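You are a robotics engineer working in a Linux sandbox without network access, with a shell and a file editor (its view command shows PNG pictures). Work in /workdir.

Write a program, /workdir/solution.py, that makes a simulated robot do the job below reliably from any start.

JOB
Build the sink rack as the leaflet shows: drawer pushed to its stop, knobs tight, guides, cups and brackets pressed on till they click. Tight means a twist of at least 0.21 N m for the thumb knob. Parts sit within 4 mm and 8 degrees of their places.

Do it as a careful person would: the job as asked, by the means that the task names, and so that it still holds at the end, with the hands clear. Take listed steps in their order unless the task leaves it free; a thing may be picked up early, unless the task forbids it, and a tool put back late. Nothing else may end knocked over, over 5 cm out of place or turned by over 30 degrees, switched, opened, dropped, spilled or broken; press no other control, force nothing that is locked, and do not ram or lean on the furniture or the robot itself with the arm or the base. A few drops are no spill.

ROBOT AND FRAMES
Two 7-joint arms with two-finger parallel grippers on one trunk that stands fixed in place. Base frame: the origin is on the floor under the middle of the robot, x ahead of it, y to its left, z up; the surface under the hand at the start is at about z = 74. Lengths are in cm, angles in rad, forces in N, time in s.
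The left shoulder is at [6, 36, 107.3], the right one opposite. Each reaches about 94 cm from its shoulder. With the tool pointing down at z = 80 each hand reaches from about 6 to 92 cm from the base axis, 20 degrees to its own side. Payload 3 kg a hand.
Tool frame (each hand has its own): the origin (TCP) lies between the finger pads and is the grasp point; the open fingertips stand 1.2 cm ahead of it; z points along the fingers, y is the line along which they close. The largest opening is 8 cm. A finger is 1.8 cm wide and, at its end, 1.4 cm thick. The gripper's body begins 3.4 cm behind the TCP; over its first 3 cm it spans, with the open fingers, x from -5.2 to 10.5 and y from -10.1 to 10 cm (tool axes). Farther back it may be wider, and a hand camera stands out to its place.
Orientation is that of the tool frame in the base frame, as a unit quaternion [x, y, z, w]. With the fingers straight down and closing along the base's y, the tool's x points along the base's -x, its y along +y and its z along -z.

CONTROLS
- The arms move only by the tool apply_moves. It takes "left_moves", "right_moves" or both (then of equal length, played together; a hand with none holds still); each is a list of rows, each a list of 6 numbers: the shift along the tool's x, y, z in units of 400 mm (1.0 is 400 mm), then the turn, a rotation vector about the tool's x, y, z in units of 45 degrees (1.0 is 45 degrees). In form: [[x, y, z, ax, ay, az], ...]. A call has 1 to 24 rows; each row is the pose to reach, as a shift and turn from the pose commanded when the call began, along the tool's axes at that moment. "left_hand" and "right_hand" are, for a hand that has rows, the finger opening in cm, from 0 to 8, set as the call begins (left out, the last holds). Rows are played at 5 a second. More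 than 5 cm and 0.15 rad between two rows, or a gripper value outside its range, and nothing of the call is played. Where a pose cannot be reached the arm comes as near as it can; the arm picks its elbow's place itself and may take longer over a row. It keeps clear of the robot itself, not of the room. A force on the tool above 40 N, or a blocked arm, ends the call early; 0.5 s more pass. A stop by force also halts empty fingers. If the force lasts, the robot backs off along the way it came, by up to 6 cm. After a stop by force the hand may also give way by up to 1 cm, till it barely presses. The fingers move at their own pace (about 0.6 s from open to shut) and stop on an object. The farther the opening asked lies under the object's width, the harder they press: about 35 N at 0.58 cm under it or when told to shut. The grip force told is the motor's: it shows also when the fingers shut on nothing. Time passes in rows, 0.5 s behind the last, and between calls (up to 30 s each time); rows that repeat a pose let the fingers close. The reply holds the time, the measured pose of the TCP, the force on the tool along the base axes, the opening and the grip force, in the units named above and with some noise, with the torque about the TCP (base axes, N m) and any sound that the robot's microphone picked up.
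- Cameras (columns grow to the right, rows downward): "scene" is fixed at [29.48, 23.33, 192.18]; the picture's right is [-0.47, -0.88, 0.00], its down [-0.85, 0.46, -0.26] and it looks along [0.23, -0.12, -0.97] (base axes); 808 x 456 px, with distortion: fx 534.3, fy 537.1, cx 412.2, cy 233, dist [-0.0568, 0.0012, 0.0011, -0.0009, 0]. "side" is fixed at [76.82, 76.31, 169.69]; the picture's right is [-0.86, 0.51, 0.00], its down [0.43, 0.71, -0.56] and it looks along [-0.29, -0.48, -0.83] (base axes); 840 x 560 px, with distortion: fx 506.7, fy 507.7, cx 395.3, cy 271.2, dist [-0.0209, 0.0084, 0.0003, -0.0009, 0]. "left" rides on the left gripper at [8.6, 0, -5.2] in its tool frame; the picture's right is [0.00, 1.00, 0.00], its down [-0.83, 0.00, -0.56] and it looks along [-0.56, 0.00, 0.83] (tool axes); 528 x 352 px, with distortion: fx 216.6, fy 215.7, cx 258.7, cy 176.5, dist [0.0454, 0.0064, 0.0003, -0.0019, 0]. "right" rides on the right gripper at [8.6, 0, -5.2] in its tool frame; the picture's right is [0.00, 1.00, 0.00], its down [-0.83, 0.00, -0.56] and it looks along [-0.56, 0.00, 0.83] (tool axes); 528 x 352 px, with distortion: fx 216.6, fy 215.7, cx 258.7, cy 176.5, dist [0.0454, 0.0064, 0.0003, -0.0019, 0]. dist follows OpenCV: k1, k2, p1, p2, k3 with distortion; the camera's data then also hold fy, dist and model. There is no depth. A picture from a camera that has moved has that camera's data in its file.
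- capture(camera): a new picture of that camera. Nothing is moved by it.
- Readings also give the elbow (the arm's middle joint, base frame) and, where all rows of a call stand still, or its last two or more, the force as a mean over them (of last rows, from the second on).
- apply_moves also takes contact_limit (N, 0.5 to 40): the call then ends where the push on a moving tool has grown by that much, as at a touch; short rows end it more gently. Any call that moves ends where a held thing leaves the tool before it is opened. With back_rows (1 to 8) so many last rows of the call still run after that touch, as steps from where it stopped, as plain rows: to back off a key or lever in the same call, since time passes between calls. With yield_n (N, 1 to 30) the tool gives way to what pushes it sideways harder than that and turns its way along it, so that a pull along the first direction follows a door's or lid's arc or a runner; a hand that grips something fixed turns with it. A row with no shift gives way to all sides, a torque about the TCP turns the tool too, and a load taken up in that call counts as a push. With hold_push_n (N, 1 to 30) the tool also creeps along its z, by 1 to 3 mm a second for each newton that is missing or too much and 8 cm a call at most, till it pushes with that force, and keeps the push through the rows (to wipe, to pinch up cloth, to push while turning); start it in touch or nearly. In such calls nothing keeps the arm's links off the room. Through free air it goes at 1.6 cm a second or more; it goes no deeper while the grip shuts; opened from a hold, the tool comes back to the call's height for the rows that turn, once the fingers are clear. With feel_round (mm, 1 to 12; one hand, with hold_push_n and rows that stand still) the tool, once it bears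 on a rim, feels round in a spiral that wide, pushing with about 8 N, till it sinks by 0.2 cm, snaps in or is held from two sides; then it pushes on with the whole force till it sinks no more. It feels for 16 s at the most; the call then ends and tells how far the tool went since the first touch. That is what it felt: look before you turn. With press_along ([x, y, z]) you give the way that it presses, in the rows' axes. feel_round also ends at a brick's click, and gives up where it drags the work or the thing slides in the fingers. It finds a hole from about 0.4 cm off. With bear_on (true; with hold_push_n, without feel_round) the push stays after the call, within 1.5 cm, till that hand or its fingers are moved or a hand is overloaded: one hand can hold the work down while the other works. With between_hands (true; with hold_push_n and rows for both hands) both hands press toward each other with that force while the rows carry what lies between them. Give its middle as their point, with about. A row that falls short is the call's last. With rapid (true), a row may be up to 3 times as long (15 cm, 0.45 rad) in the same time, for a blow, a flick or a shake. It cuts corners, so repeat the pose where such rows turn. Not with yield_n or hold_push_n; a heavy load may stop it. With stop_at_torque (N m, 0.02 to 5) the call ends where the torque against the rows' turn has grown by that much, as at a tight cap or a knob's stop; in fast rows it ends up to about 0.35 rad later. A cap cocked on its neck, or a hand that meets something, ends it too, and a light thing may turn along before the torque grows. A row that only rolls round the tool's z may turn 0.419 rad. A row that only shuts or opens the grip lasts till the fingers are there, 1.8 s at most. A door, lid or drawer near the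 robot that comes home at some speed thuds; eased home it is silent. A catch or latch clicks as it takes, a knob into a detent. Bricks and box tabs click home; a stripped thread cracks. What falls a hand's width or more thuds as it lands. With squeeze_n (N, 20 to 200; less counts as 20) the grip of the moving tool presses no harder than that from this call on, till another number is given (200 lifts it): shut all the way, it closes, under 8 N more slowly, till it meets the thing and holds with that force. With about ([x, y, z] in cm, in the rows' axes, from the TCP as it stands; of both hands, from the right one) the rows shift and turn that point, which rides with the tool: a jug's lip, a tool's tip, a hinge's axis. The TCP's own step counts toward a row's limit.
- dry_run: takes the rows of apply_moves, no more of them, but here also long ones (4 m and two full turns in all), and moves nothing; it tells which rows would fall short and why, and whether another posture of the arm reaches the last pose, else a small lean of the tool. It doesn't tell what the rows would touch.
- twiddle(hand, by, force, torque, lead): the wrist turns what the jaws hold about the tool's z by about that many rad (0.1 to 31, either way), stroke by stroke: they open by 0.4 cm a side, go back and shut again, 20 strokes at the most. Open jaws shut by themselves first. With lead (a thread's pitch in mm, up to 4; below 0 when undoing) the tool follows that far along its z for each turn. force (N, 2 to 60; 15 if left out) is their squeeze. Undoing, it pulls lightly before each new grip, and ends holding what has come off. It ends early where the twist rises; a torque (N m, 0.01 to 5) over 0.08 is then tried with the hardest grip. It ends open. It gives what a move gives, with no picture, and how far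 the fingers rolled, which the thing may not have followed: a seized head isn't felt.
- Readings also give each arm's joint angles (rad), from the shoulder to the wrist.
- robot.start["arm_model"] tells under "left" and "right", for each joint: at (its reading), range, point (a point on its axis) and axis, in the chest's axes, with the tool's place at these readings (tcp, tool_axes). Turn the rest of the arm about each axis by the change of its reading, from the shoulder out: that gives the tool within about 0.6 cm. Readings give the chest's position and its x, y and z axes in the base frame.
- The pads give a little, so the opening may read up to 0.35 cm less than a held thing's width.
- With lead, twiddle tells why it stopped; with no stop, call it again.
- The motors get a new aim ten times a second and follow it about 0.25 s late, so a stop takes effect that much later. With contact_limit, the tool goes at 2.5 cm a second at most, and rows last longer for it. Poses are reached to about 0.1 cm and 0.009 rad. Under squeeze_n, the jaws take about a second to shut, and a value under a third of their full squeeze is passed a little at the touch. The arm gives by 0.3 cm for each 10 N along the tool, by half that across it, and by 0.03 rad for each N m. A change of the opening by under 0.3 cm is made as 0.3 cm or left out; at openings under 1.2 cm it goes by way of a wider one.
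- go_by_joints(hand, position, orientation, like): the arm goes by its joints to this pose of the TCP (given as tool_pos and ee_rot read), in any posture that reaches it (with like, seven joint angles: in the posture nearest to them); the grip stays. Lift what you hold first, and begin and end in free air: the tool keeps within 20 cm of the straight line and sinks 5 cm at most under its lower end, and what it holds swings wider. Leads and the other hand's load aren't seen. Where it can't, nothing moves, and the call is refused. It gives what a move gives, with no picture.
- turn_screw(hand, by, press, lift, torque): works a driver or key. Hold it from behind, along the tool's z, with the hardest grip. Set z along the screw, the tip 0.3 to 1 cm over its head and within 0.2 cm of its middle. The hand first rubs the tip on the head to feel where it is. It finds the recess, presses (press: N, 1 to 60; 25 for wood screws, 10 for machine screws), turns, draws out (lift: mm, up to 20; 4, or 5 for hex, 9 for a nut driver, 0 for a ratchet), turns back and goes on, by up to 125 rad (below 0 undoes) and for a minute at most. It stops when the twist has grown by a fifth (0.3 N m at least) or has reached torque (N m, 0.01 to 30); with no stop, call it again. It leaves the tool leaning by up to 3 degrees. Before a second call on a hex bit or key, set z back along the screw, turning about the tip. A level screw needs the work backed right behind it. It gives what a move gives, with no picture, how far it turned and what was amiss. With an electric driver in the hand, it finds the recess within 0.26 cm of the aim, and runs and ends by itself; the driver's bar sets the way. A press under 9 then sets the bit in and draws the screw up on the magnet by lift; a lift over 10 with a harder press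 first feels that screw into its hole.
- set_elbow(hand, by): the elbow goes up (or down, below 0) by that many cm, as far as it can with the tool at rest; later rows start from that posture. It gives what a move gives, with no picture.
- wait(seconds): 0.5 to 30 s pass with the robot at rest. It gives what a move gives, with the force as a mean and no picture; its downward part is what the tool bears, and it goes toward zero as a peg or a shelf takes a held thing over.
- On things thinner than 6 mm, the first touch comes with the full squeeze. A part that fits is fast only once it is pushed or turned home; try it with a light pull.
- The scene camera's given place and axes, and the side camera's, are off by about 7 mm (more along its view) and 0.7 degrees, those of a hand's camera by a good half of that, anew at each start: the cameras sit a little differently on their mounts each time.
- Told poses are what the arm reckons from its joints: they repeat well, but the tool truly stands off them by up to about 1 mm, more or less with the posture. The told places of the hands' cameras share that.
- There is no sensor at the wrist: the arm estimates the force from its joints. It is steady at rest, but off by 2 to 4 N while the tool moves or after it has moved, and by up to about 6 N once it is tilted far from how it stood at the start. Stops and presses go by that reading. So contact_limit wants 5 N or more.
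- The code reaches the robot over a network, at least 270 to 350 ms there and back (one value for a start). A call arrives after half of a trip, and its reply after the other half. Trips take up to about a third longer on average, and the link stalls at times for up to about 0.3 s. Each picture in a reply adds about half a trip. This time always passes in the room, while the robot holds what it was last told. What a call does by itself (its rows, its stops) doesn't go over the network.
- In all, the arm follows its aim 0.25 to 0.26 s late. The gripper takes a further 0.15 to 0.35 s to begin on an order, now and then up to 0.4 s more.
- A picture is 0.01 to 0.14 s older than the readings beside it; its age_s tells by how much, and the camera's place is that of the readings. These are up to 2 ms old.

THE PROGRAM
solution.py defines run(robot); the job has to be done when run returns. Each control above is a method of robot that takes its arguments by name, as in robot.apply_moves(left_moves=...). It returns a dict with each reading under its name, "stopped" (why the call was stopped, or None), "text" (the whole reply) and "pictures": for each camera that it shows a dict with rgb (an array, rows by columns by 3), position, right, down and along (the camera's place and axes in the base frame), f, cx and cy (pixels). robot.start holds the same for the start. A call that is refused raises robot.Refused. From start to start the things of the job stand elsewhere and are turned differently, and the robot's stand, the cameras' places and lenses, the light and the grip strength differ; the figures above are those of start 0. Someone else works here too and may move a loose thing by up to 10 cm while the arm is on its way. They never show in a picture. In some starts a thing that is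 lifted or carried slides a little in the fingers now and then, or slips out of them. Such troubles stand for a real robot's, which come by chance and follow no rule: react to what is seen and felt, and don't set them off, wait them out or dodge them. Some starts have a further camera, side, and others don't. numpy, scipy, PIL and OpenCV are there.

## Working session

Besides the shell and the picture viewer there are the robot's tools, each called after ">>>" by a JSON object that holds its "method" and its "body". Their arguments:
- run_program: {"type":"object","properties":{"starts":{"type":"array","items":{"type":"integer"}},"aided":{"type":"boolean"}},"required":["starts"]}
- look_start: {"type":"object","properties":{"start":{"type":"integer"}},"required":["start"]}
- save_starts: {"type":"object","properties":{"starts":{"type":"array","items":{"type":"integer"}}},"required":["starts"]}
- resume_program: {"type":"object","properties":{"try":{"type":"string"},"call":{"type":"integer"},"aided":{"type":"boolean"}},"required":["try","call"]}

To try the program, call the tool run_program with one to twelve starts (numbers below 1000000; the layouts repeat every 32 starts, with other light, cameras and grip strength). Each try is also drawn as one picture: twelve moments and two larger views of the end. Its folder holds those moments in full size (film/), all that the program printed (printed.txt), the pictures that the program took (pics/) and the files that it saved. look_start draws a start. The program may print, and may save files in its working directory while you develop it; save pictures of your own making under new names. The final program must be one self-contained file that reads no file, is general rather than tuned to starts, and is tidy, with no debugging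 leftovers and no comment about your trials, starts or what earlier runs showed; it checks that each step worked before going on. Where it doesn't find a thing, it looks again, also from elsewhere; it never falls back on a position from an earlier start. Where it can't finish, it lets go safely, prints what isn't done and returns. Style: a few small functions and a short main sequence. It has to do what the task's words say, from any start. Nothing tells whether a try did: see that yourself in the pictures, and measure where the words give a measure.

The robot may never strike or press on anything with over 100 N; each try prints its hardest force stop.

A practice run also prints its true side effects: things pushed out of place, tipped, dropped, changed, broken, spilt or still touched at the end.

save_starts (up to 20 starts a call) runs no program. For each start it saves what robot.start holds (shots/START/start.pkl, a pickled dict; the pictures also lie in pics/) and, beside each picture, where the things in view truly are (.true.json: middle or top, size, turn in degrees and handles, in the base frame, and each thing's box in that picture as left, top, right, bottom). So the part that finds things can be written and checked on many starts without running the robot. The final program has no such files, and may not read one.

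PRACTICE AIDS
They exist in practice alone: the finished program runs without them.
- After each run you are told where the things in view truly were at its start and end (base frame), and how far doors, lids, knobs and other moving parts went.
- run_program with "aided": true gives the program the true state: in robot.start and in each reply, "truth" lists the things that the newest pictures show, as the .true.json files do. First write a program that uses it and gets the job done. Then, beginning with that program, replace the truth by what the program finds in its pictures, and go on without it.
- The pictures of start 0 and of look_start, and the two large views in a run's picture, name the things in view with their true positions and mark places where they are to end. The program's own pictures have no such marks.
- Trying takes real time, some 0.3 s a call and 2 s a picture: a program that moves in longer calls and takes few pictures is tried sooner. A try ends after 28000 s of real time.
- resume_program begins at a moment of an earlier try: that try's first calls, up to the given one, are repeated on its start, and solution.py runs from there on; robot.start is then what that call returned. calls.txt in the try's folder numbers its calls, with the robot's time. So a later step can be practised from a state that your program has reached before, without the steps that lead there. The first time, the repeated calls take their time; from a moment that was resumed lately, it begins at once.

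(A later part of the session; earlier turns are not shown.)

>>> {"method": "run_program", "body": {"starts": [56,58,62,63,80,92,85,69,65,67,71,72]}}

```text
start 56: the program ran to its end; ended at 3010 s after 1199 calls; force stops 0; side effects: none; picture: runs/027_start56/film.png
truly, at the start (base frame, cm): rack base middle [57.9, 14.7, 75.9], turned -89.0 degrees; rack drawer middle [62.7, -14.0, 77.4], turned -90.0 degrees; rack post middle [50.3, 52.6, 81.4], turned -90.0 degrees; rack post middle [50.3, 46.2, 81.4], turned -90.0 degrees; rack post middle [50.3, 39.8, 81.4], turned -90.0 degrees; rack post middle [50.3, 33.4, 81.4], turned -90.0 degrees; rack shelf middle [62.3, 43.0, 76.0], turned -90.0 degrees; rag rod middle [42.2, -18.0, 75.7], turned -90.0 degrees; drawer guide middle [66.1, -38.4, 74.5], turned -174.0 degrees; drawer guide middle [44.0, -39.9, 74.5], turned -82.0 degrees; thumb knob middle [49.0, 63.0, 75.4], turned -121.0 degrees; thumb knob middle [44.2, 58.9, 75.3], turned -43.0 degrees; thumb knob middle [37.1, 13.6, 75.4], turned -108.0 degrees; thumb knob middle [43.7, 17.6, 75.4], turned -118.0 degrees; brush cup middle [44.4, 0.2, 76.4], turned -97.0 degrees; rail bracket middle [74.8, -0.2, 74.8], turned -62.0 degrees
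truly, at the end (base frame, cm): rack base middle [58.2, 14.6, 75.9], turned -90.0 degrees; rack drawer middle [58.4, 14.7, 78.4], turned -90.0 degrees; rack post middle [63.5, 25.7, 82.4], turned -1.0 degrees; rack post middle [63.7, 3.7, 82.4], turned 178.0 degrees; rack post middle [52.5, 25.6, 82.4], turned 179.0 degrees; rack post middle [52.7, 3.6, 82.4], turned -2.0 degrees; rack shelf middle [58.1, 14.5, 89.5], turned -89.0 degrees; rag rod middle [48.2, 14.5, 89.5], turned -89.0 degrees; drawer guide middle [58.0, 23.5, 76.0], turned -89.0 degrees; drawer guide middle [58.2, 5.7, 76.0], turned -89.0 degrees; thumb knob middle [52.5, 25.6, 90.3], turned 173.0 degrees; thumb knob middle [52.7, 3.6, 90.3], turned 15.0 degrees; thumb knob middle [63.7, 3.7, 90.3], turned -158.0 degrees; thumb knob middle [63.5, 25.7, 90.3], turned -42.0 degrees; brush cup middle [67.4, 10.5, 88.3], turned -89.0 degrees; rail bracket middle [49.5, 8.6, 90.1], turned -89.0 degrees
secure True 6 0
failed [] cpu 187 MB 333

start 58: the program ran to its end; ended at 3521 s after 1404 calls; force stops 0; side effects: none; picture: runs/027_start58/film.png
truly, at the start (base frame, cm): rack base middle [70.4, -2.1, 75.9], turned -88.0 degrees; rack drawer middle [72.7, -29.0, 77.4], turned -90.0 degrees; rack post middle [60.3, 37.6, 81.4], turned -90.0 degrees; rack post middle [60.3, 31.2, 81.4], turned -90.0 degrees; rack post middle [60.3, 24.8, 81.4], turned -90.0 degrees; rack post middle [60.3, 18.4, 81.4], turned -90.0 degrees; rack shelf middle [72.3, 28.0, 76.0], turned -90.0 degrees; rag rod middle [58.6, -48.1, 75.4], turned -55.0 degrees; drawer guide middle [48.8, -34.6, 75.6], turned 61.0 degrees; drawer guide middle [79.8, -50.6, 74.5], turned 111.0 degrees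; thumb knob middle [65.7, 49.9, 75.4], turned 151.0 degrees; thumb knob middle [46.1, 30.4, 75.4], turned 164.0 degrees; thumb knob middle [52.1, 30.2, 75.8], turned -154.0 degrees; thumb knob middle [53.2, 8.0, 75.4], turned 19.0 degrees; brush cup middle [58.5, -24.4, 76.8], turned 176.0 degrees; rail bracket middle [69.8, -17.9, 75.4], turned 90.0 degrees
truly, at the end (base frame, cm): rack base middle [66.0, -1.1, 75.9], turned -104.0 degrees; rack drawer middle [66.0, -1.2, 78.4], turned -104.0 degrees; rack post middle [74.2, 8.6, 82.5], turned -104.0 degrees; rack post middle [63.5, 11.3, 82.8], turned -104.0 degrees; rack post middle [57.9, -10.4, 82.4], turned -104.0 degrees; rack post middle [68.8, -12.7, 83.7], turned -104.0 degrees; rack shelf middle [66.4, -0.2, 90.3], turned -104.0 degrees; rag rod middle [56.9, 2.2, 90.5], turned 76.0 degrees; drawer guide middle [68.1, 7.6, 76.0], turned -104.0 degrees; drawer guide middle [63.8, -9.7, 76.0], turned -104.0 degrees; thumb knob middle [69.1, -12.3, 91.6], turned -121.0 degrees; thumb knob middle [74.5, 9.0, 90.3], turned -51.0 degrees; thumb knob middle [63.8, 11.6, 90.6], turned -171.0 degrees; thumb knob middle [57.9, -9.4, 91.8], turned -179.0 degrees; brush cup middle [74.3, -6.5, 89.1], turned -103.0 degrees; rail bracket middle [59.4, 7.5, 90.8], turned -104.0 degrees
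secure True 6 0
failed [11] cpu 275 MB 316

start 62: the program ran to its end; ended at 2689 s after 1015 calls; force stops 0; side effects: none; picture: runs/027_start62/film.png
truly, at the start (base frame, cm): rack base middle [59.5, -2.8, 75.9], turned -91.0 degrees; rack drawer middle [62.7, -29.0, 77.4], turned -90.0 degrees; rack post middle [50.3, 37.6, 81.4], turned -90.0 degrees; rack post middle [50.3, 31.2, 81.4], turned -90.0 degrees; rack post middle [50.3, 24.8, 81.4], turned -90.0 degrees; rack post middle [50.3, 18.4, 81.4], turned -90.0 degrees; rack shelf middle [62.3, 28.0, 76.0], turned -90.0 degrees; rag rod middle [36.8, -34.2, 74.7], turned 82.0 degrees; drawer guide middle [76.2, -36.3, 74.5], turned 9.0 degrees; drawer guide middle [45.8, -22.8, 74.9], turned 81.0 degrees; thumb knob middle [36.8, 36.8, 75.4], turned -163.0 degrees; thumb knob middle [47.4, 50.1, 75.4], turned -154.0 degrees; thumb knob middle [45.2, 36.7, 75.8], turned -33.0 degrees; thumb knob middle [42.8, -2.4, 75.4], turned -127.0 degrees; brush cup middle [39.4, -15.5, 76.4], turned -164.0 degrees; rail bracket middle [54.6, -54.7, 74.8], turned -46.0 degrees
truly, at the end (base frame, cm): rack base middle [59.3, -2.8, 75.9], turned -92.0 degrees; rack drawer middle [59.5, -2.8, 78.4], turned -92.0 degrees; rack post middle [53.4, -13.6, 82.4], turned 178.0 degrees; rack post middle [54.0, 8.4, 82.4], turned 176.0 degrees; rack post middle [64.4, -13.9, 82.4], turned -93.0 degrees; rack post middle [65.0, 8.1, 82.4], turned -93.0 degrees; rack shelf middle [59.3, -2.7, 89.5], turned -91.0 degrees; rag rod middle [49.4, -2.4, 89.5], turned 89.0 degrees; drawer guide middle [59.4, 6.1, 76.0], turned 88.0 degrees; drawer guide middle [59.0, -11.7, 76.0], turned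 -91.0 degrees; thumb knob middle [53.4, -13.6, 90.3], turned 137.0 degrees; thumb knob middle [64.4, -13.9, 90.3], turned 27.0 degrees; thumb knob middle [54.0, 8.4, 90.3], turned 139.0 degrees; thumb knob middle [65.0, 8.1, 90.3], turned 138.0 degrees; brush cup middle [68.6, 1.3, 88.3], turned -91.0 degrees; rail bracket middle [50.4, -8.3, 90.1], turned -91.0 degrees
secure True 6 0
failed [] cpu 183 MB 334

start 63: the program ran to its end; ended at 2623 s after 949 calls; force stops 1, the hardest at 40 N; side effects: none; picture: runs/027_start63/film.png
truly, at the start (base frame, cm): rack base middle [62.6, 1.7, 75.9], turned -93.0 degrees; rack drawer middle [64.5, -23.4, 77.4], turned 92.0 degrees; rack post middle [54.4, 41.5, 81.4], turned -94.0 degrees; rack post middle [53.9, 35.2, 81.4], turned -94.0 degrees; rack post middle [53.4, 28.8, 81.4], turned -94.0 degrees; rack post middle [52.9, 22.4, 81.4], turned -94.0 degrees; rack shelf middle [65.6, 31.0, 76.0], turned -94.0 degrees; rag rod middle [46.1, -17.1, 75.6], turned -80.0 degrees; drawer guide middle [76.2, -38.0, 75.7], turned 41.0 degrees; drawer guide middle [41.7, -30.6, 74.5], turned -174.0 degrees; thumb knob middle [48.6, 51.0, 75.4], turned 102.0 degrees; thumb knob middle [45.9, 36.0, 75.8], turned 5.0 degrees; thumb knob middle [46.9, 29.3, 76.3], turned -94.0 degrees; thumb knob middle [43.6, 6.7, 75.4], turned 178.0 degrees; brush cup middle [78.4, 6.4, 76.4], turned -63.0 degrees; rail bracket middle [79.4, -1.5, 74.8], turned 170.0 degrees
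truly, at the end (base frame, cm): rack base middle [62.9, 1.8, 75.9], turned -92.0 degrees; rack drawer middle [63.1, 1.7, 78.4], turned -92.0 degrees; rack post middle [68.0, -9.4, 82.4], turned -94.0 degrees; rack post middle [68.6, 12.6, 82.4], turned -92.0 degrees; rack post middle [57.6, 12.9, 82.4], turned 87.0 degrees; rack post middle [57.0, -9.1, 82.4], turned -93.0 degrees; rack shelf middle [62.8, 1.7, 89.5], turned -91.0 degrees; rag rod middle [53.0, 1.7, 89.5], turned -91.0 degrees; drawer guide middle [63.1, 10.7, 76.0], turned 88.0 degrees; drawer guide middle [62.6, -7.1, 76.0], turned -91.0 degrees; thumb knob middle [68.0, -9.4, 90.3], turned 168.0 degrees; thumb knob middle [57.0, -9.1, 90.3], turned -117.0 degrees; thumb knob middle [68.6, 12.6, 90.3], turned -112.0 degrees; thumb knob middle [57.6, 12.9, 90.3], turned 49.0 degrees; brush cup middle [72.1, 5.6, 88.3], turned -92.0 degrees; rail bracket middle [54.2, 7.6, 90.1], turned -91.0 degrees
secure True 6 0
failed [] cpu 169 MB 317

start 80: the program ran to its end; ended at 2813 s after 1065 calls; force stops 0; side effects: none; picture: runs/027_start80/film.png
truly, at the start (base frame, cm): rack base middle [76.2, 10.7, 75.9], turned -95.0 degrees; rack drawer middle [77.7, -14.0, 77.4], turned -90.0 degrees; rack post middle [66.6, 52.7, 81.4], turned -87.0 degrees; rack post middle [66.9, 46.3, 81.4], turned -87.0 degrees; rack post middle [67.2, 39.9, 81.4], turned -87.0 degrees; rack post middle [67.5, 33.5, 81.4], turned -87.0 degrees; rack shelf middle [79.0, 43.6, 76.0], turned -87.0 degrees; rag rod middle [52.3, -27.9, 74.7], turned -97.0 degrees; drawer guide middle [91.2, -20.4, 74.5], turned -24.0 degrees; drawer guide middle [89.3, -9.0, 74.5], turned -1.0 degrees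; thumb knob middle [60.8, 48.5, 75.8], turned 17.0 degrees; thumb knob middle [61.5, 64.6, 75.4], turned 138.0 degrees; thumb knob middle [50.2, 43.9, 75.1], turned 122.0 degrees; thumb knob middle [55.0, 18.0, 75.4], turned -99.0 degrees; brush cup middle [63.4, -8.6, 77.9], turned -90.0 degrees; rail bracket middle [64.5, -37.1, 74.8], turned -117.0 degrees
truly, at the end (base frame, cm): rack base middle [70.7, 12.4, 75.9], turned -96.0 degrees; rack drawer middle [70.9, 12.3, 78.4], turned -95.0 degrees; rack post middle [64.1, 2.0, 82.4], turned -98.0 degrees; rack post middle [66.3, 23.8, 82.4], turned -97.0 degrees; rack post middle [75.0, 0.9, 82.4], turned -97.0 degrees; rack post middle [77.2, 22.8, 82.4], turned -97.0 degrees; rack shelf middle [70.8, 12.4, 89.5], turned -96.0 degrees; rag rod middle [61.0, 13.2, 89.5], turned -96.0 degrees; drawer guide middle [71.5, 21.2, 76.0], turned -96.0 degrees; drawer guide middle [69.7, 3.5, 76.0], turned -96.0 degrees; thumb knob middle [66.3, 23.8, 90.3], turned 108.0 degrees; thumb knob middle [75.0, 0.9, 90.3], turned 20.0 degrees; thumb knob middle [64.1, 2.0, 90.3], turned 177.0 degrees; thumb knob middle [77.2, 22.8, 90.3], turned -20.0 degrees; brush cup middle [79.6, 7.3, 88.3], turned -96.0 degrees; rail bracket middle [61.5, 7.5, 90.1], turned -95.0 degrees
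secure True 6 0
failed [] cpu 213 MB 304

start 92: the program ran to its end; ended at 3454 s after 1321 calls; force stops 0; side effects: none; picture: runs/027_start92/film.png
truly, at the start (base frame, cm): rack base middle [74.0, 1.3, 75.9], turned -92.0 degrees; rack drawer middle [77.7, -24.0, 77.4], turned -90.0 degrees; rack post middle [65.3, 42.6, 81.4], turned -90.0 degrees; rack post middle [65.3, 36.2, 81.4], turned -90.0 degrees; rack post middle [65.3, 29.8, 81.4], turned -90.0 degrees; rack post middle [65.3, 23.4, 81.4], turned -90.0 degrees; rack shelf middle [77.3, 33.0, 76.0], turned -90.0 degrees; rag rod middle [57.2, -28.0, 75.7], turned -90.0 degrees; drawer guide middle [71.8, -35.3, 74.9], turned 89.0 degrees; drawer guide middle [75.0, -49.3, 74.5], turned 70.0 degrees; thumb knob middle [84.3, 49.3, 75.3], turned -143.0 degrees; thumb knob middle [60.2, 47.4, 75.7], turned 128.0 degrees; thumb knob middle [51.8, 32.5, 75.4], turned 180.0 degrees; thumb knob middle [56.7, 3.5, 75.4], turned -177.0 degrees; brush cup middle [58.3, -9.2, 76.4], turned 61.0 degrees; rail bracket middle [60.6, -48.5, 74.8], turned 160.0 degrees
truly, at the end (base frame, cm): rack base middle [70.1, 2.3, 75.9], turned -92.0 degrees; rack drawer middle [70.2, 2.3, 78.4], turned -92.0 degrees; rack post middle [64.8, 13.5, 82.4], turned -94.0 degrees; rack post middle [75.8, 13.1, 82.4], turned -93.0 degrees; rack post middle [75.1, -8.8, 82.4], turned 86.0 degrees; rack post middle [64.1, -8.5, 82.4], turned 86.0 degrees; rack shelf middle [70.0, 2.4, 89.5], turned -91.0 degrees; rag rod middle [60.1, 2.7, 89.5], turned -92.0 degrees; drawer guide middle [69.7, -6.6, 76.0], turned 88.0 degrees; drawer guide middle [70.3, 11.2, 76.0], turned -92.0 degrees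; thumb knob middle [64.8, 13.5, 90.3], turned 87.0 degrees; thumb knob middle [75.1, -8.8, 90.3], turned 116.0 degrees; thumb knob middle [64.1, -8.5, 90.3], turned 119.0 degrees; thumb knob middle [75.8, 13.1, 90.3], turned -132.0 degrees; brush cup middle [79.3, 6.4, 88.3], turned -91.0 degrees; rail bracket middle [61.4, 8.4, 90.1], turned -91.0 degrees
secure True 6 0
failed [] cpu 438 MB 318

start 85: the program ran to its end; ended at 4658 s after 2059 calls; force stops 0; side effects: sr knob0 on the floor; picture: runs/027_start85/film.png
truly, at the start (base frame, cm): rack base middle [74.6, 9.8, 75.9], turned -89.0 degrees; rack drawer middle [77.7, -14.0, 77.4], turned -90.0 degrees; rack post middle [65.3, 52.6, 81.4], turned -90.0 degrees; rack post middle [65.3, 46.2, 81.4], turned -90.0 degrees; rack post middle [65.3, 39.8, 81.4], turned -90.0 degrees; rack post middle [65.3, 33.4, 81.4], turned -90.0 degrees; rack shelf middle [77.3, 43.0, 76.0], turned -90.0 degrees; rag rod middle [57.2, -18.0, 75.7], turned -90.0 degrees; drawer guide middle [61.7, -38.4, 74.5], turned -24.0 degrees; drawer guide middle [83.2, -38.5, 74.5], turned -123.0 degrees; thumb knob middle [52.0, 41.9, 75.4], turned 150.0 degrees; thumb knob middle [60.3, 66.2, 75.4], turned -104.0 degrees; thumb knob middle [89.2, 25.0, 75.4], turned 90.0 degrees; thumb knob middle [60.1, 22.2, 75.4], turned -106.0 degrees; brush cup middle [89.9, 10.9, 76.4], turned -95.0 degrees; rail bracket middle [74.1, -36.9, 74.8], turned 157.0 degrees
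truly, at the end (base frame, cm): rack base middle [68.2, 12.4, 75.9], turned -88.0 degrees; rack drawer middle [68.3, 12.5, 78.4], turned -88.0 degrees; rack post middle [63.0, 1.2, 82.4], turned 2.0 degrees; rack post middle [62.2, 23.2, 82.4], turned -90.0 degrees; rack post middle [73.9, 1.6, 82.4], turned -90.0 degrees; rack post middle [73.2, 23.6, 82.4], turned -90.0 degrees; rack shelf middle [68.1, 12.5, 89.5], turned -88.0 degrees; rag rod middle [57.2, -18.0, 75.7], turned -90.0 degrees; drawer guide middle [67.8, 21.3, 76.0], turned -88.0 degrees; drawer guide middle [68.4, 3.5, 76.0], turned 92.0 degrees; thumb knob middle [32.8, 19.4, 1.3], turned 106.0 degrees; thumb knob middle [62.2, 23.2, 90.3], turned -47.0 degrees; thumb knob middle [73.2, 23.6, 90.3], turned 175.0 degrees; thumb knob middle [73.9, 1.6, 90.3], turned 1.0 degrees; brush cup middle [80.1, -16.4, 76.8], turned 151.0 degrees; rail bracket middle [59.2, 17.9, 90.1], turned -88.0 degrees
secure True 4 0
failed [11, 'time'] cpu 569 MB 365

start 69: the program ran to its end; ended at 3072 s after 1231 calls; force stops 0; side effects: none; picture: runs/027_start69/film.png
truly, at the start (base frame, cm): rack base middle [70.7, -4.1, 75.9], turned -83.0 degrees; rack drawer middle [77.7, -29.0, 77.4], turned -90.0 degrees; rack post middle [63.0, 35.7, 81.4], turned -90.0 degrees; rack post middle [62.9, 29.3, 81.4], turned -90.0 degrees; rack post middle [62.9, 22.9, 81.4], turned -90.0 degrees; rack post middle [62.9, 16.5, 81.4], turned -90.0 degrees; rack shelf middle [74.9, 26.1, 76.0], turned -90.0 degrees; rag rod middle [60.5, -39.4, 75.5], turned 65.0 degrees; drawer guide middle [81.2, -45.5, 75.8], turned -90.0 degrees; drawer guide middle [51.9, -37.5, 74.5], turned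 179.0 degrees; thumb knob middle [71.3, 45.8, 75.4], turned 84.0 degrees; thumb knob middle [53.0, 28.4, 75.9], turned -25.0 degrees; thumb knob middle [59.8, 41.5, 75.4], turned 88.0 degrees; thumb knob middle [53.6, -2.7, 75.4], turned 152.0 degrees; brush cup middle [53.9, -12.8, 76.4], turned 29.0 degrees; rail bracket middle [52.6, -46.1, 74.8], turned -88.0 degrees
truly, at the end (base frame, cm): rack base middle [70.9, -4.2, 75.9], turned -82.0 degrees; rack drawer middle [71.1, -4.2, 78.4], turned -82.0 degrees; rack post middle [74.8, 7.5, 82.4], turned -84.0 degrees; rack post middle [63.9, 6.0, 82.4], turned -84.0 degrees; rack post middle [66.8, -15.8, 82.4], turned 6.0 degrees; rack post middle [77.7, -14.4, 82.4], turned -84.0 degrees; rack shelf middle [70.9, -4.1, 89.5], turned -82.0 degrees; rag rod middle [61.1, -5.2, 89.5], turned 97.0 degrees; drawer guide middle [72.0, -13.0, 76.0], turned -82.0 degrees; drawer guide middle [69.6, 4.7, 76.0], turned -82.0 degrees; thumb knob middle [74.8, 7.5, 90.3], turned -149.0 degrees; thumb knob middle [63.9, 6.0, 90.3], turned 60.0 degrees; thumb knob middle [66.8, -15.8, 90.3], turned 26.0 degrees; thumb knob middle [77.7, -14.4, 90.3], turned -7.0 degrees; brush cup middle [80.6, -7.0, 88.3], turned -82.0 degrees; rail bracket middle [61.5, 0.5, 90.1], turned -82.0 degrees
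secure True 6 0
failed [] cpu 241 MB 336

start 65: the program ran to its end; ended at 2878 s after 1128 calls; force stops 1, the hardest at 40 N; side effects: none; picture: runs/027_start65/film.png
truly, at the start (base frame, cm): rack base middle [55.1, 2.7, 75.9], turned -95.0 degrees; rack drawer middle [57.7, -24.0, 77.4], turned -90.0 degrees; rack post middle [45.3, 42.6, 81.4], turned -90.0 degrees; rack post middle [45.3, 36.2, 81.4], turned -90.0 degrees; rack post middle [45.3, 29.8, 81.4], turned -90.0 degrees; rack post middle [45.3, 23.4, 81.4], turned -90.0 degrees; rack shelf middle [57.3, 33.0, 76.0], turned -90.0 degrees; rag rod middle [44.6, -36.0, 75.4], turned -88.0 degrees; drawer guide middle [70.0, -32.7, 74.5], turned -35.0 degrees; drawer guide middle [70.9, -23.0, 74.5], turned 157.0 degrees; thumb knob middle [31.5, 30.9, 75.4], turned 179.0 degrees; thumb knob middle [41.6, 55.9, 75.4], turned 79.0 degrees; thumb knob middle [42.2, 41.9, 75.8], turned -30.0 degrees; thumb knob middle [36.4, 4.2, 75.4], turned -33.0 degrees; brush cup middle [38.8, -9.7, 76.4], turned 150.0 degrees; rail bracket middle [51.6, -43.4, 74.8], turned 147.0 degrees
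truly, at the end (base frame, cm): rack base middle [55.2, 2.7, 75.9], turned -95.0 degrees; rack drawer middle [55.4, 2.7, 78.4], turned -95.0 degrees; rack post middle [50.6, 14.2, 82.4], turned -7.0 degrees; rack post middle [48.6, -7.7, 82.4], turned -7.0 degrees; rack post middle [61.6, 13.1, 82.4], turned 83.0 degrees; rack post middle [59.5, -8.7, 82.4], turned 83.0 degrees; rack shelf middle [55.1, 2.8, 89.5], turned -95.0 degrees; rag rod middle [45.3, 3.4, 89.5], turned 85.0 degrees; drawer guide middle [55.9, 11.6, 76.0], turned -95.0 degrees; drawer guide middle [54.3, -6.1, 76.0], turned -96.0 degrees; thumb knob middle [50.6, 14.2, 90.3], turned -43.0 degrees; thumb knob middle [61.6, 13.1, 90.3], turned -21.0 degrees; thumb knob middle [48.6, -7.7, 90.3], turned -168.0 degrees; thumb knob middle [59.5, -8.7, 90.3], turned -47.0 degrees; brush cup middle [64.7, 6.1, 88.3], turned -95.0 degrees; rail bracket middle [46.0, -2.2, 90.1], turned -95.0 degrees
secure True 6 0
failed [] cpu 197 MB 257

start 67: the program ran to its end; ended at 3081 s after 1197 calls; force stops 0; side effects: none; picture: runs/027_start67/film.png
truly, at the start (base frame, cm): rack base middle [58.7, 8.4, 75.9], turned -87.0 degrees; rack drawer middle [62.7, -19.0, 77.4], turned -90.0 degrees; rack post middle [51.4, 47.8, 81.4], turned -87.0 degrees; rack post middle [51.8, 41.5, 81.4], turned -87.0 degrees; rack post middle [52.1, 35.1, 81.4], turned -87.0 degrees; rack post middle [52.5, 28.7, 81.4], turned -87.0 degrees; rack shelf middle [63.9, 38.9, 76.0], turned -87.0 degrees; rag rod middle [37.4, -20.1, 74.7], turned 88.0 degrees; drawer guide middle [54.8, -44.3, 74.5], turned 37.0 degrees; drawer guide middle [41.2, -43.3, 74.5], turned -36.0 degrees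; thumb knob middle [35.8, 35.3, 75.4], turned 157.0 degrees; thumb knob middle [55.3, 56.3, 75.3], turned -38.0 degrees; thumb knob middle [43.3, 35.3, 75.8], turned 12.0 degrees; thumb knob middle [44.9, 9.0, 75.4], turned -93.0 degrees; brush cup middle [42.7, -3.9, 76.4], turned 0.0 degrees; rail bracket middle [67.5, -44.4, 74.8], turned -75.0 degrees
truly, at the end (base frame, cm): rack base middle [58.8, 8.4, 75.9], turned -87.0 degrees; rack drawer middle [58.9, 8.5, 78.4], turned -87.0 degrees; rack post middle [64.8, -2.2, 82.4], turned 2.0 degrees; rack post middle [53.8, -2.8, 82.4], turned -89.0 degrees; rack post middle [52.5, 19.1, 82.4], turned -178.0 degrees; rack post middle [63.5, 19.7, 82.4], turned -88.0 degrees; rack shelf middle [58.7, 8.4, 89.5], turned -86.0 degrees; rag rod middle [48.9, 7.4, 89.5], turned 94.0 degrees; drawer guide middle [58.1, 17.3, 76.0], turned -86.0 degrees; drawer guide middle [59.2, -0.5, 76.0], turned -87.0 degrees; thumb knob middle [63.5, 19.7, 90.3], turned -39.0 degrees; thumb knob middle [52.5, 19.1, 90.3], turned 83.0 degrees; thumb knob middle [53.8, -2.8, 90.3], turned -42.0 degrees; thumb knob middle [64.8, -2.2, 90.3], turned -64.0 degrees; brush cup middle [68.2, 4.7, 88.3], turned -87.0 degrees; rail bracket middle [49.6, 13.6, 90.1], turned -86.0 degrees
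secure True 6 0
failed [] cpu 225 MB 335

start 71: the program ran to its end; ended at 2658 s after 1001 calls; force stops 0; side effects: none; picture: runs/027_start71/film.png
truly, at the start (base frame, cm): rack base middle [63.7, 8.5, 75.9], turned -88.0 degrees; rack drawer middle [67.7, -19.0, 77.4], turned -90.0 degrees; rack post middle [56.7, 47.6, 81.4], turned -87.0 degrees; rack post middle [57.1, 41.2, 81.4], turned -87.0 degrees; rack post middle [57.4, 34.8, 81.4], turned -87.0 degrees; rack post middle [57.7, 28.5, 81.4], turned -87.0 degrees; rack shelf middle [69.2, 38.6, 76.0], turned -87.0 degrees; rag rod middle [66.7, -40.5, 74.7], turned 156.0 degrees; drawer guide middle [48.4, -44.4, 74.5], turned -61.0 degrees; drawer guide middle [56.2, -42.2, 74.5], turned 10.0 degrees; thumb knob middle [41.3, 42.2, 75.4], turned 179.0 degrees; thumb knob middle [50.9, 39.1, 75.8], turned 71.0 degrees; thumb knob middle [44.6, 50.0, 75.7], turned 141.0 degrees; thumb knob middle [47.9, 3.8, 75.4], turned -157.0 degrees; brush cup middle [53.4, -13.6, 77.9], turned -90.0 degrees; rail bracket middle [79.7, -14.0, 74.8], turned -83.0 degrees
truly, at the end (base frame, cm): rack base middle [63.8, 8.6, 75.9], turned -87.0 degrees; rack drawer middle [64.0, 8.6, 78.4], turned -87.0 degrees; rack post middle [69.7, -2.1, 82.4], turned 1.0 degrees; rack post middle [57.7, 19.3, 82.4], turned -89.0 degrees; rack post middle [68.7, 19.8, 82.4], turned -89.0 degrees; rack post middle [58.8, -2.7, 82.4], turned 1.0 degrees; rack shelf middle [63.8, 8.6, 89.5], turned -87.0 degrees; rag rod middle [53.9, 8.2, 89.5], turned -87.0 degrees; drawer guide middle [64.1, -0.3, 76.0], turned -87.0 degrees; drawer guide middle [63.3, 17.5, 76.0], turned 93.0 degrees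; thumb knob middle [68.7, 19.8, 90.3], turned 121.0 degrees; thumb knob middle [69.7, -2.1, 90.3], turned 172.0 degrees; thumb knob middle [57.7, 19.3, 90.3], turned -88.0 degrees; thumb knob middle [58.8, -2.7, 90.3], turned 179.0 degrees; brush cup middle [72.8, 13.3, 88.3], turned -87.0 degrees; rail bracket middle [54.8, 14.0, 90.1], turned -87.0 degrees
secure True 6 0
failed [] cpu 181 MB 257

start 72: the program ran to its end; ended at 3772 s after 1414 calls; force stops 0; side effects: none; picture: runs/027_start72/film.png
truly, at the start (base frame, cm): rack base middle [69.7, 12.2, 75.9], turned -91.0 degrees; rack drawer middle [72.7, -14.0, 77.4], turned -90.0 degrees; rack post middle [60.3, 52.6, 81.4], turned -90.0 degrees; rack post middle [60.3, 46.2, 81.4], turned -90.0 degrees; rack post middle [60.3, 39.8, 81.4], turned -90.0 degrees; rack post middle [60.3, 33.4, 81.4], turned -90.0 degrees; rack shelf middle [72.3, 43.0, 76.0], turned -90.0 degrees; rag rod middle [50.3, -32.9, 75.5], turned 83.0 degrees; drawer guide middle [79.9, -31.5, 75.7], turned -163.0 degrees; drawer guide middle [86.6, -37.8, 74.5], turned 12.0 degrees; thumb knob middle [47.8, 34.3, 75.6], turned -141.0 degrees; thumb knob middle [50.5, 44.6, 75.9], turned -37.0 degrees; thumb knob middle [73.9, 61.3, 75.4], turned 106.0 degrees; thumb knob middle [54.3, 9.9, 75.4], turned -179.0 degrees; brush cup middle [55.7, -0.2, 76.4], turned -90.0 degrees; rail bracket middle [47.9, -2.6, 74.8], turned -147.0 degrees
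truly, at the end (base frame, cm): rack base middle [70.2, 13.6, 75.9], turned -92.0 degrees; rack drawer middle [70.3, 13.4, 78.4], turned -91.0 degrees; rack post middle [75.9, 24.4, 82.4], turned -93.0 degrees; rack post middle [64.9, 24.7, 82.4], turned -93.0 degrees; rack post middle [75.3, 2.4, 82.4], turned -93.0 degrees; rack post middle [64.3, 2.6, 82.4], turned -2.0 degrees; rack shelf middle [70.2, 13.6, 89.5], turned -91.0 degrees; rag rod middle [60.4, 13.8, 89.5], turned -91.0 degrees; drawer guide middle [70.4, 22.5, 76.0], turned 88.0 degrees; drawer guide middle [69.9, 4.7, 76.0], turned -91.0 degrees; thumb knob middle [65.0, 24.7, 90.3], turned 52.0 degrees; thumb knob middle [75.9, 24.4, 90.3], turned -30.0 degrees; thumb knob middle [64.3, 2.6, 90.3], turned 36.0 degrees; thumb knob middle [75.3, 2.4, 90.3], turned -54.0 degrees; brush cup middle [79.3, 9.2, 88.3], turned -91.0 degrees; rail bracket middle [61.6, 19.6, 90.1], turned -91.0 degrees
secure True 7 1
failed [] cpu 263 MB 331
```

```bash
cd /workdir/dev; cp -r ../src /tmp/src_027; cat lg.py; grep -n "CHECKPOINT" ../runs/027_start58/log.txt | tr '\n' ';'; echo; grep -n "CHECKPOINT" ../runs/027_start85/log.txt | tr '\n' ';'
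```

```text
import sys,glob,re
run,start=sys.argv[1:3]; t0=float(sys.argv[3]) if len(sys.argv)>3 else 0; t1=float(sys.argv[4]) if len(sys.argv)>4 else 1e9; w=int(sys.argv[5]) if len(sys.argv)>5 else 170
on=False
for l in open('/workdir/runs/%03d_start%s/log.txt'%(int(run),start)):
    m=re.match(r'\s*(\d+) ',l)
    if m: on=t0<=float(m.group(1))<=t1
    if on: print(re.sub(r' +',' ',l.rstrip())[:w])
35: 286 CHECKPOINT 0 103;62: 414 CHECKPOINT 1 160;90: 540 CHECKPOINT 2 227;107: 604 CHECKPOINT 3 263;124: 664 CHECKPOINT 4 293;141: 722 CHECKPOINT 5 324;157: 786 CHECKPOINT 6 356;174: 841 CHECKPOINT 7 386;190: 905 CHECKPOINT 8 420;224:1188 CHECKPOINT 9 482;264:1519 CHECKPOINT 10 561;309:1888 CHECKPOINT 11 655;425:2949 CHECKPOINT 12 1099;464:3115 CHECKPOINT 13 1190;503:3257 CHECKPOINT 14 1267;528:3334 CHECKPOINT 15 1309;556:3442 CHECKPOINT 16 1367;575:3513 CHECKPOINT 17 1402;
35: 289 CHECKPOINT 0 102;109: 685 CHECKPOINT 1 297;137: 810 CHECKPOINT 2 365;154: 894 CHECKPOINT 3 405;183:1034 CHECKPOINT 4 476;199:1089 CHECKPOINT 5 506;215:1141 CHECKPOINT 6 535;232:1202 CHECKPOINT 7 566;250:1269 CHECKPOINT 8 600;284:1542 CHECKPOINT 9 662;318:1822 CHECKPOINT 10 720;357:2107 CHECKPOINT 11 794;474:4143 CHECKPOINT 12 1766;513:4300 CHECKPOINT 13 1855;593:4653 CHECKPOINT 14 2058;
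```

```bash
cd /workdir/dev; python lg.py 27 58 1180 2950 230
```

```text
1180 STOP 476 the twist at the wrist rose to the torque asked for
1180 twiddle fingers rolled: 0.716 | strokes: 2 | stopped: the twist at the wrist rose to the torque asked for [ 0.14 -0.08 0.07] [-0.6 -0.2 0.2] 4.15 [ 0.15 0.81 0.32 1.27 -0.26 1.11 -1.53]
1186 rack 2 0.5 [-0.01 0.06 -0.05 0.07 0.13 -0.05]
1186 check knob 0.81 2 [ 0.1 -0.22 -0.03 -1.84 -0.73 -1.48] 0.18 2.0
1188 CHECKPOINT 9 482
1198 inspect knob [65.6 49.9 75.4] 2 1.19 [0. 0.1]
1198 pick knob [65.6 49.9 75.4] left [0.4 0. 1. ] 1.6 0.7 4.8 0.6 0.45 [-0.12 -0.23 -0.97]
1207 front 1.31
1207 shift [0.03 0.29]
1213 clasp left 1.6 1.49 39.0 [-0.1 -0.2 -0.8] -0.02
1216 held left 1 1.49 [0.34 0.2 ] [-0.06 -0. -0.05 0. -0.44 -0.07]
1216 options left inf 4.2 12
1216 meeting 8 5.6 [66. 19. 93.] [[-0.34, -0.91, -0.25], [0.01, 0.52, -0.86]]
1229 held left 2 1.49 [0.26 0.19] [ 0.17 -0.02 -0.07 0.27 -1.75 0.26]
1236 clasp right 2.8 2.64 38.9 [-1.5 -2.9 0.4] -0.01
1240 held right 2 2.64 [0.51 0.52] [-0.01 -0.01 -0.05 0.54 0.66 -0.01]
1244 options right 0.0 6.4 247
1248 held right 1 2.64 [0.66 0.69] [-0.06 -0. 0.04 0.18 0.24 -0. ]
1248 rack 1 0.49 [-0.04 -0.01 -0.02 -0.03 -0.04 -0.1 ]
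1252 rack 2 0.5 [-0.02 -0. 0. -0.01 0.01 0.03]
1257 touch [0.84 0.17] [-1.2 -0.9 0. ] ose now lies on the row's line, as far along as the tool got
1257 height [-0. 0.01 0.64]
1275 twiddle fingers rolled: 3.107 | strokes: 3 [0.11 0.15 0.13] [-0.4 -2.1 -0.4] 4.18 [ 0.02 0.8 0.41 1.31 -0.3 1.1 -0.13]
1275 rack 1 0.46 [0.02 0.04 0.02 0.05 0.06 0.37]
1275 knob [ 0.07 -0.06 4.03]
1324 twiddle fingers rolled: 10.001 | strokes: 5 [0.02 0.13 0.11] [-0.5 -1.3 0.1] 6.26 [ 0.24 0.75 0.13 1.34 -0.12 1.05 0.38]
1324 rack 1 0.26 [-0.11 -0.41 -0.03 -0.03 -0.01 -1.15]
1324 knob [-0.37 0.38 4.12]
1379 twiddle fingers rolled: 12.008 | strokes: 6 [-0.13 -0.05 0.07] [-1.1 0. -0.4] 4.15 [ 0.19 0.71 0.17 1.42 -0.13 1. -0.19]
1379 rack 1 0.43 [ 0.06 -0.49 -0.01 -0.01 0.05 -0.29]
1379 knob [0.14 0. 3.85]
1443 STOP 530 the force on the tool changed by as much as was asked; the commanded pose is now the measured one
1443 twiddle stopped: the force on the tool changed by as much as was asked | fingers rolled: 11.519 | strokes: 5 [0.05 0.04 0.27] [-0.9 -0.4 0.8] 7.97 [ 0.07 0.72 0.33 1.4 -0.23 1.06 -1.16]
1445 the knob does not sit right
1459 find rack 3 1.27 [ 2.06 11.02]
1459 rack 3 0.65 [-0. 0. -0.06 0.08 -0.09 0.02]
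1472 on stud 0.86 [ 0.09 -0.11 0.03]
1481 clasp right 2.8 2.69 38.7 [-1.4 -1. 0.2] 0.02
1497 STOP 550 the twist at the wrist rose to the torque asked for
1497 twiddle fingers rolled: 0.96 | strokes: 2 | stopped: the twist at the wrist rose to the torque asked for [-0.03 0. 0.13] [-3.2 -4.3 1.3] 4.2 [ 0.36 0.57 -0.05 1.65 0.04 0.93 0.45]
1504 rack 2 0.11 [-0.93 -0.09 0.19 -0.07 0.05 -0.65]
1504 check knob 0.2 2 [-0.1 -0.17 0.07 -0.66 -4.2 -0.61] 0.29 4.3
1517 rack 4 0.1 [-0.25 -0.75 0.2 0.03 0.04 0.46]
1517 check knob 0.18 2 [-0.06 -0.34 0.11 -2.8 -4.41 -0.63] 0.34 5.3
1519 CHECKPOINT 10 561
1528 inspect knob [52.1 30.2 75.8] 2 1.07 [0. 0.4]
1528 pick knob [52.1 30.2 75.8] left [0.7 0. 1. ] 1.6 0.7 8.4 3.1 0.17 [ 0.12 -0.23 -0.97]
1532 front 1.34
1532 shift [0.02 0.22]
1539 touch [0.18 0.35] [ 1.6 0.5 -0.4] ose now lies on the row's line, as far along as the tool got
1542 clasp left 1.6 1.49 39.0 [ 1.9 0.3 -0.5] 0.02
1545 held left 1 1.49 [0.46 0.45] [-0. 0. -0.01 -0.05 0.03 -0.04]
1545 options left inf 4.0 4
1545 meeting 8 7.1 [65. 28. 96.] [[-0.45, -0.75, -0.48], [0.6, 0.42, -0.68]]
1575 held left 2 1.49 [0.34 0.32] [ 0.05 0.02 -0.02 -0.28 1.03 -0.32]
1582 clasp right 2.8 2.64 39.3 [-2.9 -2.4 -0.4] -0.08
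1587 held right 2 2.64 [0.48 0.53] [ 0.04 -0. -0.06 -0.24 -0.59 -0.01]
1590 options right 0.0 6.8 255
1594 held right 1 2.64 [0.56 0.63] [-0.07 0.01 0.05 -0.16 -0.71 0. ]
1594 rack 1 0.11 [-0.47 0.54 0.01 -0. -0.04 0.04]
1605 find rack 3 0.74 [0.31 1.65]
1605 rack 3 0.2 [0.01 0.03 0.1 0.06 0.02 0.21]
1620 rack 2 0.14 [-0.11 0.44 0.04 0.02 -0.05 1.35]
1625 touch [1.33 0.38] [-1.3 -0.6 0.5] ose now lies on the row's line, as far along as the tool got
1625 height [-0.01 0.04 1.12]
1642 press 10 {'feel_round': 4} the right tool went since the first touch: [0.13, -0.01, -0.01]
1651 held right 2 2.64 [0.53 0.5 ] [-0.07 0.01 0.05 -0.23 -0.7 -0. ]
1656 rack 2 0.22 [-0.07 0.81 0.12 -0.01 -0.01 1.85]
1666 find rack 3 0.88 [0.08 0.61]
1666 rack 3 0.3 [ 0.03 0.02 0.19 -0.28 -0.32 0.13]
1676 rack 2 0.31 [ 0.04 -0.11 -0.02 -0.18 -0.08 -0.45]
1681 touch [0.99 0.09] [-1.6 -0.9 0. ] ose now lies on the row's line, as far along as the tool got
1681 height [0.05 0.09 0.79]
1698 twiddle fingers rolled: 3.107 | strokes: 3 [-0.12 0.05 0.15] [-1.6 -0.4 -1.4] 4.15 [ 0.61 0.78 0.07 1.27 -0.06 1.12 0.3 ]
1698 rack 1 0.23 [ 0.09 0.09 0.02 -0.01 0.01 -0.02]
1698 knob [ 0. -0.23 4.12]
1742 twiddle fingers rolled: 10.001 | strokes: 5 [ 0.03 -0.16 0.03] [-1.5 -1.7 -1.3] 4.13 [ 0.65 0.76 0.01 1.3 -0.02 1.09 0.86]
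1742 rack 1 0.21 [-0.04 0.06 -0.04 -0.06 -0.03 0.58]
1742 knob [ 0.13 -0.11 4.18]
1794 twiddle fingers rolled: 12.008 | strokes: 5 [-0.1 -0.14 0.14] [-1.6 0.3 -1.1] 4.15 [ 0.57 0.76 0.12 1.32 -0.11 1.07 0.34]
1794 rack 1 0.23 [ 0.04 -0.09 0.06 0.02 0.03 -0.5 ]
1794 knob [ 0.19 -0.05 4.18]
1850 twiddle fingers rolled: 12.008 | strokes: 6 [-0.06 0.15 0.13] [ 0. -0.7 -1.7] 4.15 [ 0.5 0.77 0.22 1.31 -0.18 1.08 -0.19]
1850 rack 1 0.25 [-0.1 -0.03 0.04 -0.05 0.01 -0.41]
1850 knob [ 0.25 -0.15 4.2 ]
1879 STOP 649 the twist at the wrist rose to the torque asked for
1879 twiddle fingers rolled: 3.037 | strokes: 4 | stopped: the twist at the wrist rose to the torque asked for [0.06 0.14 0.08] [ 0. -1.4 -1. ] 4.15 [ 0.42 0.79 0.33 1.3 -0.26 1.09 -0.76]
1886 rack 2 0.25 [ 0. -0.17 -0.01 -0.13 -0.2 0.03]
1886 check knob 0.88 2 [ 0.23 -0.2 0.06 -2.23 -1.04 -0.24] 0.25 2.5
1888 CHECKPOINT 11 655
1910 inspect knob [53.2 8. 75.4] 2 1.01 [0. 0.1]
1910 pick knob [53.1 8. 75.4] right [0.2 0. 1.9] 3.76 0.7 11.5 1.5 0.85 [-0. 0. -1.]
1924 front 1.03
1924 shift [0.01 0.27]
1930 clasp right 3.76 3.77 39.5 [-0.2 -0.4 0. ] 0.04
1933 held right 1 3.77 [0.62 0.64] [ 0.07 -0.01 0.05 -0.2 0.39 -0.61]
1933 options right inf 10.0 104
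1933 meeting 8 8.6 [63. 29. 98.] [[-0.13, 0.87, -0.48], [0.15, -0.99, -0.02]]
1948 held right 2 3.77 [0.46 0.45] [ 0.01 -0.01 0.08 -0.24 0.34 -0.43]
1954 clasp left 2.8 2.66 38.8 [ 3. 1.5 -1.6] 0.01
1958 held left 2 2.66 [0.58 0.59] [ 0.03 -0.02 -0.03 -0.21 0.16 -0.29]
1962 options left inf 5.0 12
1962 meeting 8 6.9 [ 66. 23. 100.] [[-0.39, -0.88, -0.27], [-0.32, 0.85, -0.43]]
1972 held left 2 2.66 [0.53 0.5 ] [ 0.07 -0. 0.01 0.01 0.69 0.03]
1979 clasp right 2.8 2.69 39.2 [ 0. -2.5 -1.4] -0.01
1983 held right 2 2.69 [0.53 0.52] [ 0.02 0.01 0. -0.61 -0.28 -0.03]
1987 options right 0.0 6.3 247
1991 held right 1 2.69 [0.66 0.67] [-0.02 0.01 0.05 -0.08 -0.79 0.01]
1991 rack 1 0.33 [-0.23 0.1 0.06 -0.03 -0.04 0.28]
1995 rack 2 0.31 [ 0.07 -0.03 0.08 -0.07 -0.1 -0.09]
2000 touch [1.03 0.36] [ 0.5 -0.3 0.4] ose now lies on the row's line, as far along as the tool got
2000 height [-0.01 0.06 0.83]
2017 twiddle fingers rolled: 3.107 | strokes: 3 [0. 0.04 0.23] [-0.6 -0.6 -0.9] 4.2 [ 0.11 0.34 0.32 2. -0.15 0.84 0.13]
2017 rack 1 0.29 [-0.18 0.34 0.1 -0.13 -0.12 1.56]
2017 knob [-0.03 -1.12 4.38]
2061 twiddle fingers rolled: 10.001 | strokes: 5 [ 0.11 -0.02 0.11] [-0.1 -0.3 -0.7] 4.18 [ 0.26 0.33 0.15 2. -0.07 0.81 0.64]
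2061 rack 1 0.23 [ 0.21 -0.04 0.07 -0.1 -0.09 0.21]
2061 knob [-0.37 -0.41 4.32]
2114 twiddle fingers rolled: 12.008 | strokes: 5 [-0.13 0.06 -0.07] [-0.7 -0.1 -1.4] 4.18 [ 0.22 0.33 0.19 2. -0.08 0.8 0.07]
2114 rack 1 0.33 [-0.19 -0.16 -0.01 -0.08 -0.13 -0.15]
2114 knob [0.26 0.06 4.4 ]
2168 twiddle fingers rolled: 12.008 | strokes: 6 [ 0.02 -0.14 -0.01] [-0.1 -1.1 -0.3] 4.18 [ 0.16 0.34 0.25 2. -0.1 0.82 -0.47]
2168 rack 1 0.35 [ 0.18 -0.04 -0.12 -0.09 -0.09 -1.15]
2168 knob [0.2 0.25 4.55]
2198 STOP 728 the grip shut on nothing
2198 twiddle fingers rolled: 2.269 | strokes: 2 | stopped: the grip shut on nothing [-0.07 -0.11 0.24] [-0.4 0.3 -1.5] 0.0 [ 0.06 0.33 0.37 2.04 -0.17 0.79 -1.27]
2200 the knob does not sit right
2209 find rack 3 1.03 [1.22 3.71]
2209 rack 3 0.4 [-0.01 -0.03 0.08 -0.1 -0.68 -0.29]
2222 on stud 0.3 [-0.17 0.04 0.39]
2222 the knob has come off its stud
2232 find rack 3 1.03 [0.01 0.12]
2232 rack 3 0.43 [ 0.02 -0.02 0.11 -0.17 -0.55 -0.1 ]
2252 gather knob 0.99 [59.9 -9.9 91.9]
2260 inspect knob [59.9 -9.9 91.9] 2 1.06 [0. 1.4]
2266 inspect knob [59.9 -9.9 91.9] 2 1.05 [0. 2.5]
2266 pick knob [59.9 -9.9 91.9] left [0. 0. 3.5] 2.8 0.7 1.2 1.1 0.45 [-0.16 -0.56 -0.81]
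2275 front 1.1
2275 shift [0. 0.21]
2282 clasp left 2.8 2.64 39.1 [3.3 0.9 0.6] 0.03
2284 held left 1 2.64 [0.59 0.55] [-0.07 0.01 0.03 -0.4 -0.24 -0.01]
2284 options left 0.0 6.2 240
2292 held left 1 2.64 [0.62 0.48] [-0.07 0. 0.02 -0.26 -0.41 0. ]
2292 rack 1 0.44 [ 0.01 -0.03 0.08 0.02 -0.13 0.16]
2295 rack 2 0.45 [-0.01 0. 0.01 -0.02 -0.15 -0.05]
2300 height [0.04 0.02 0.06]
2330 twiddle fingers rolled: 3.107 | strokes: 3 [-0.12 0.21 0.47] [-0.6 -3.7 1.1] 7.92 [ 0.49 0.64 0.26 1.52 -0.11 0.99 -2.05]
2330 rack 1 0.09 [-0.17 0.14 -0.01 -0.02 -0.03 -0.56]
2330 knob [ 0.07 -0.65 3.73]
2337 STOP 788 the jaws are shut, and hold nothing
2337 twiddle fingers rolled: 0.0 | strokes: 0 | stopped: the jaws are shut, and hold nothing [0.06 0.3 0.04] [ 2.3 -1.3 1.3] 0.0 [ 0.52 0.66 0.24 1.48 -0.16 1.03 -2.02]
2340 the knob does not sit right
2359 find rack 3 0.99 [1.83 0.56]
2359 rack 3 0.63 [-0.03 0.01 -0.16 -0.1 -0.29 -0.05]
2374 on stud 0.34 [ 0.28 -0.33 0.32]
2374 the knob has come off its stud
2385 find rack 3 1.34 [0.02 0.02]
2385 rack 3 0.59 [ 0.01 -0.01 0.02 -0.13 -0.1 -0.01]
2480 review: tray 1.66 [0.1 0. ]
2480 review: tray 1.68 [0.1 0.1]
2480 gather knob 0.51 [60.2 -7.6 91.3]
2501 inspect knob [60.2 -7.6 91.3] 2 0.88 [ 1.8 76.3]
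2510 inspect knob [57.7 -9.5 91.8] 2 0.87 [ 0.1 35.9]
2535 inspect knob [57.8 -9.5 91.7] 3 0.83 [ 0.1 61.9]
2545 on stud 0.25 [-0.19 -0.16 0.14]
2545 the knob has come off its stud
2555 find rack 3 1.34 [0.03 0.01]
2555 rack 3 0.61 [-0. 0. -0. 0.03 -0.02 -0.01]
2575 gather knob 1.02 [57.8 -9.5 91.7]
2582 inspect knob [57.8 -9.5 91.7] 2 1.0 [ 0.1 23.1]
2591 on stud 0.22 [0.21 0.06 0.12]
2591 the knob has come off its stud
2602 find rack 3 1.39 [0.03 0. ]
2602 rack 3 0.62 [ 0. -0. 0.01 0.01 -0.06 -0.01]
2623 gather knob 1.1 [57.8 -9.5 91.7]
2630 inspect knob [57.8 -9.5 91.7] 2 1.01 [ 0.1 27.7]
2639 on stud 0.18 [ 0.08 0.09 -0.06]
2639 the knob has come off its stud
2650 find rack 3 1.33 [0.02 0.02]
2650 rack 3 0.61 [-0.01 0.01 -0.02 0. -0. 0.01]
2671 gather knob 1.11 [57.8 -9.5 91.6]
2683 inspect knob [57.8 -9.5 91.6] 2 1.01 [ 0.1 26.2]
2692 on stud 0.17 [ 0.12 0.11 -0.05]
2692 the knob has come off its stud
2703 find rack 3 1.35 [0.02 0.01]
2703 rack 3 0.6 [ 0.01 -0.01 0.03 -0.05 -0.01 -0. ]
2789 review: tray 1.68 [0.1 0.2]
2789 review: tray 1.75 [0.1 0.1]
2789 gather knob 0.39 [56.4 -9.5 90.3]
2789 gather knob 0.45 [ 58.8 -10.7 90.4]
2818 inspect knob [ 58.8 -10.7 90.4] 2 0.8 [ 0.6 119.1]
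2832 on stud 0.31 [0.16 0.03 0.8 ]
2832 the knob has come off its stud
2846 find rack 3 1.31 [0.02 0. ]
2846 rack 3 0.59 [ 0. 0.01 -0.05 0. 0.07 -0.02]
2862 gather knob 1.11 [57.8 -9.4 91.7]
2869 inspect knob [57.8 -9.4 91.7] 2 1.01 [ 0.1 10.2]
2884 on stud 0.24 [-0.15 -0.23 0.72]
2884 the knob has come off its stud
2904 find rack 3 1.45 [0.03 0.04]
2904 rack 3 0.64 [ 0.01 0. 0.04 0. -0.05 0.01]
2925 gather knob 1.09 [57.8 -9.5 91.7]
2932 inspect knob [57.8 -9.5 91.7] 2 0.91 [ 0.1 32.3]
2947 on stud 0.25 [-0.09 -0.31 0.64]
2947 the knob has come off its stud
2949 CHECKPOINT 12 1099
```

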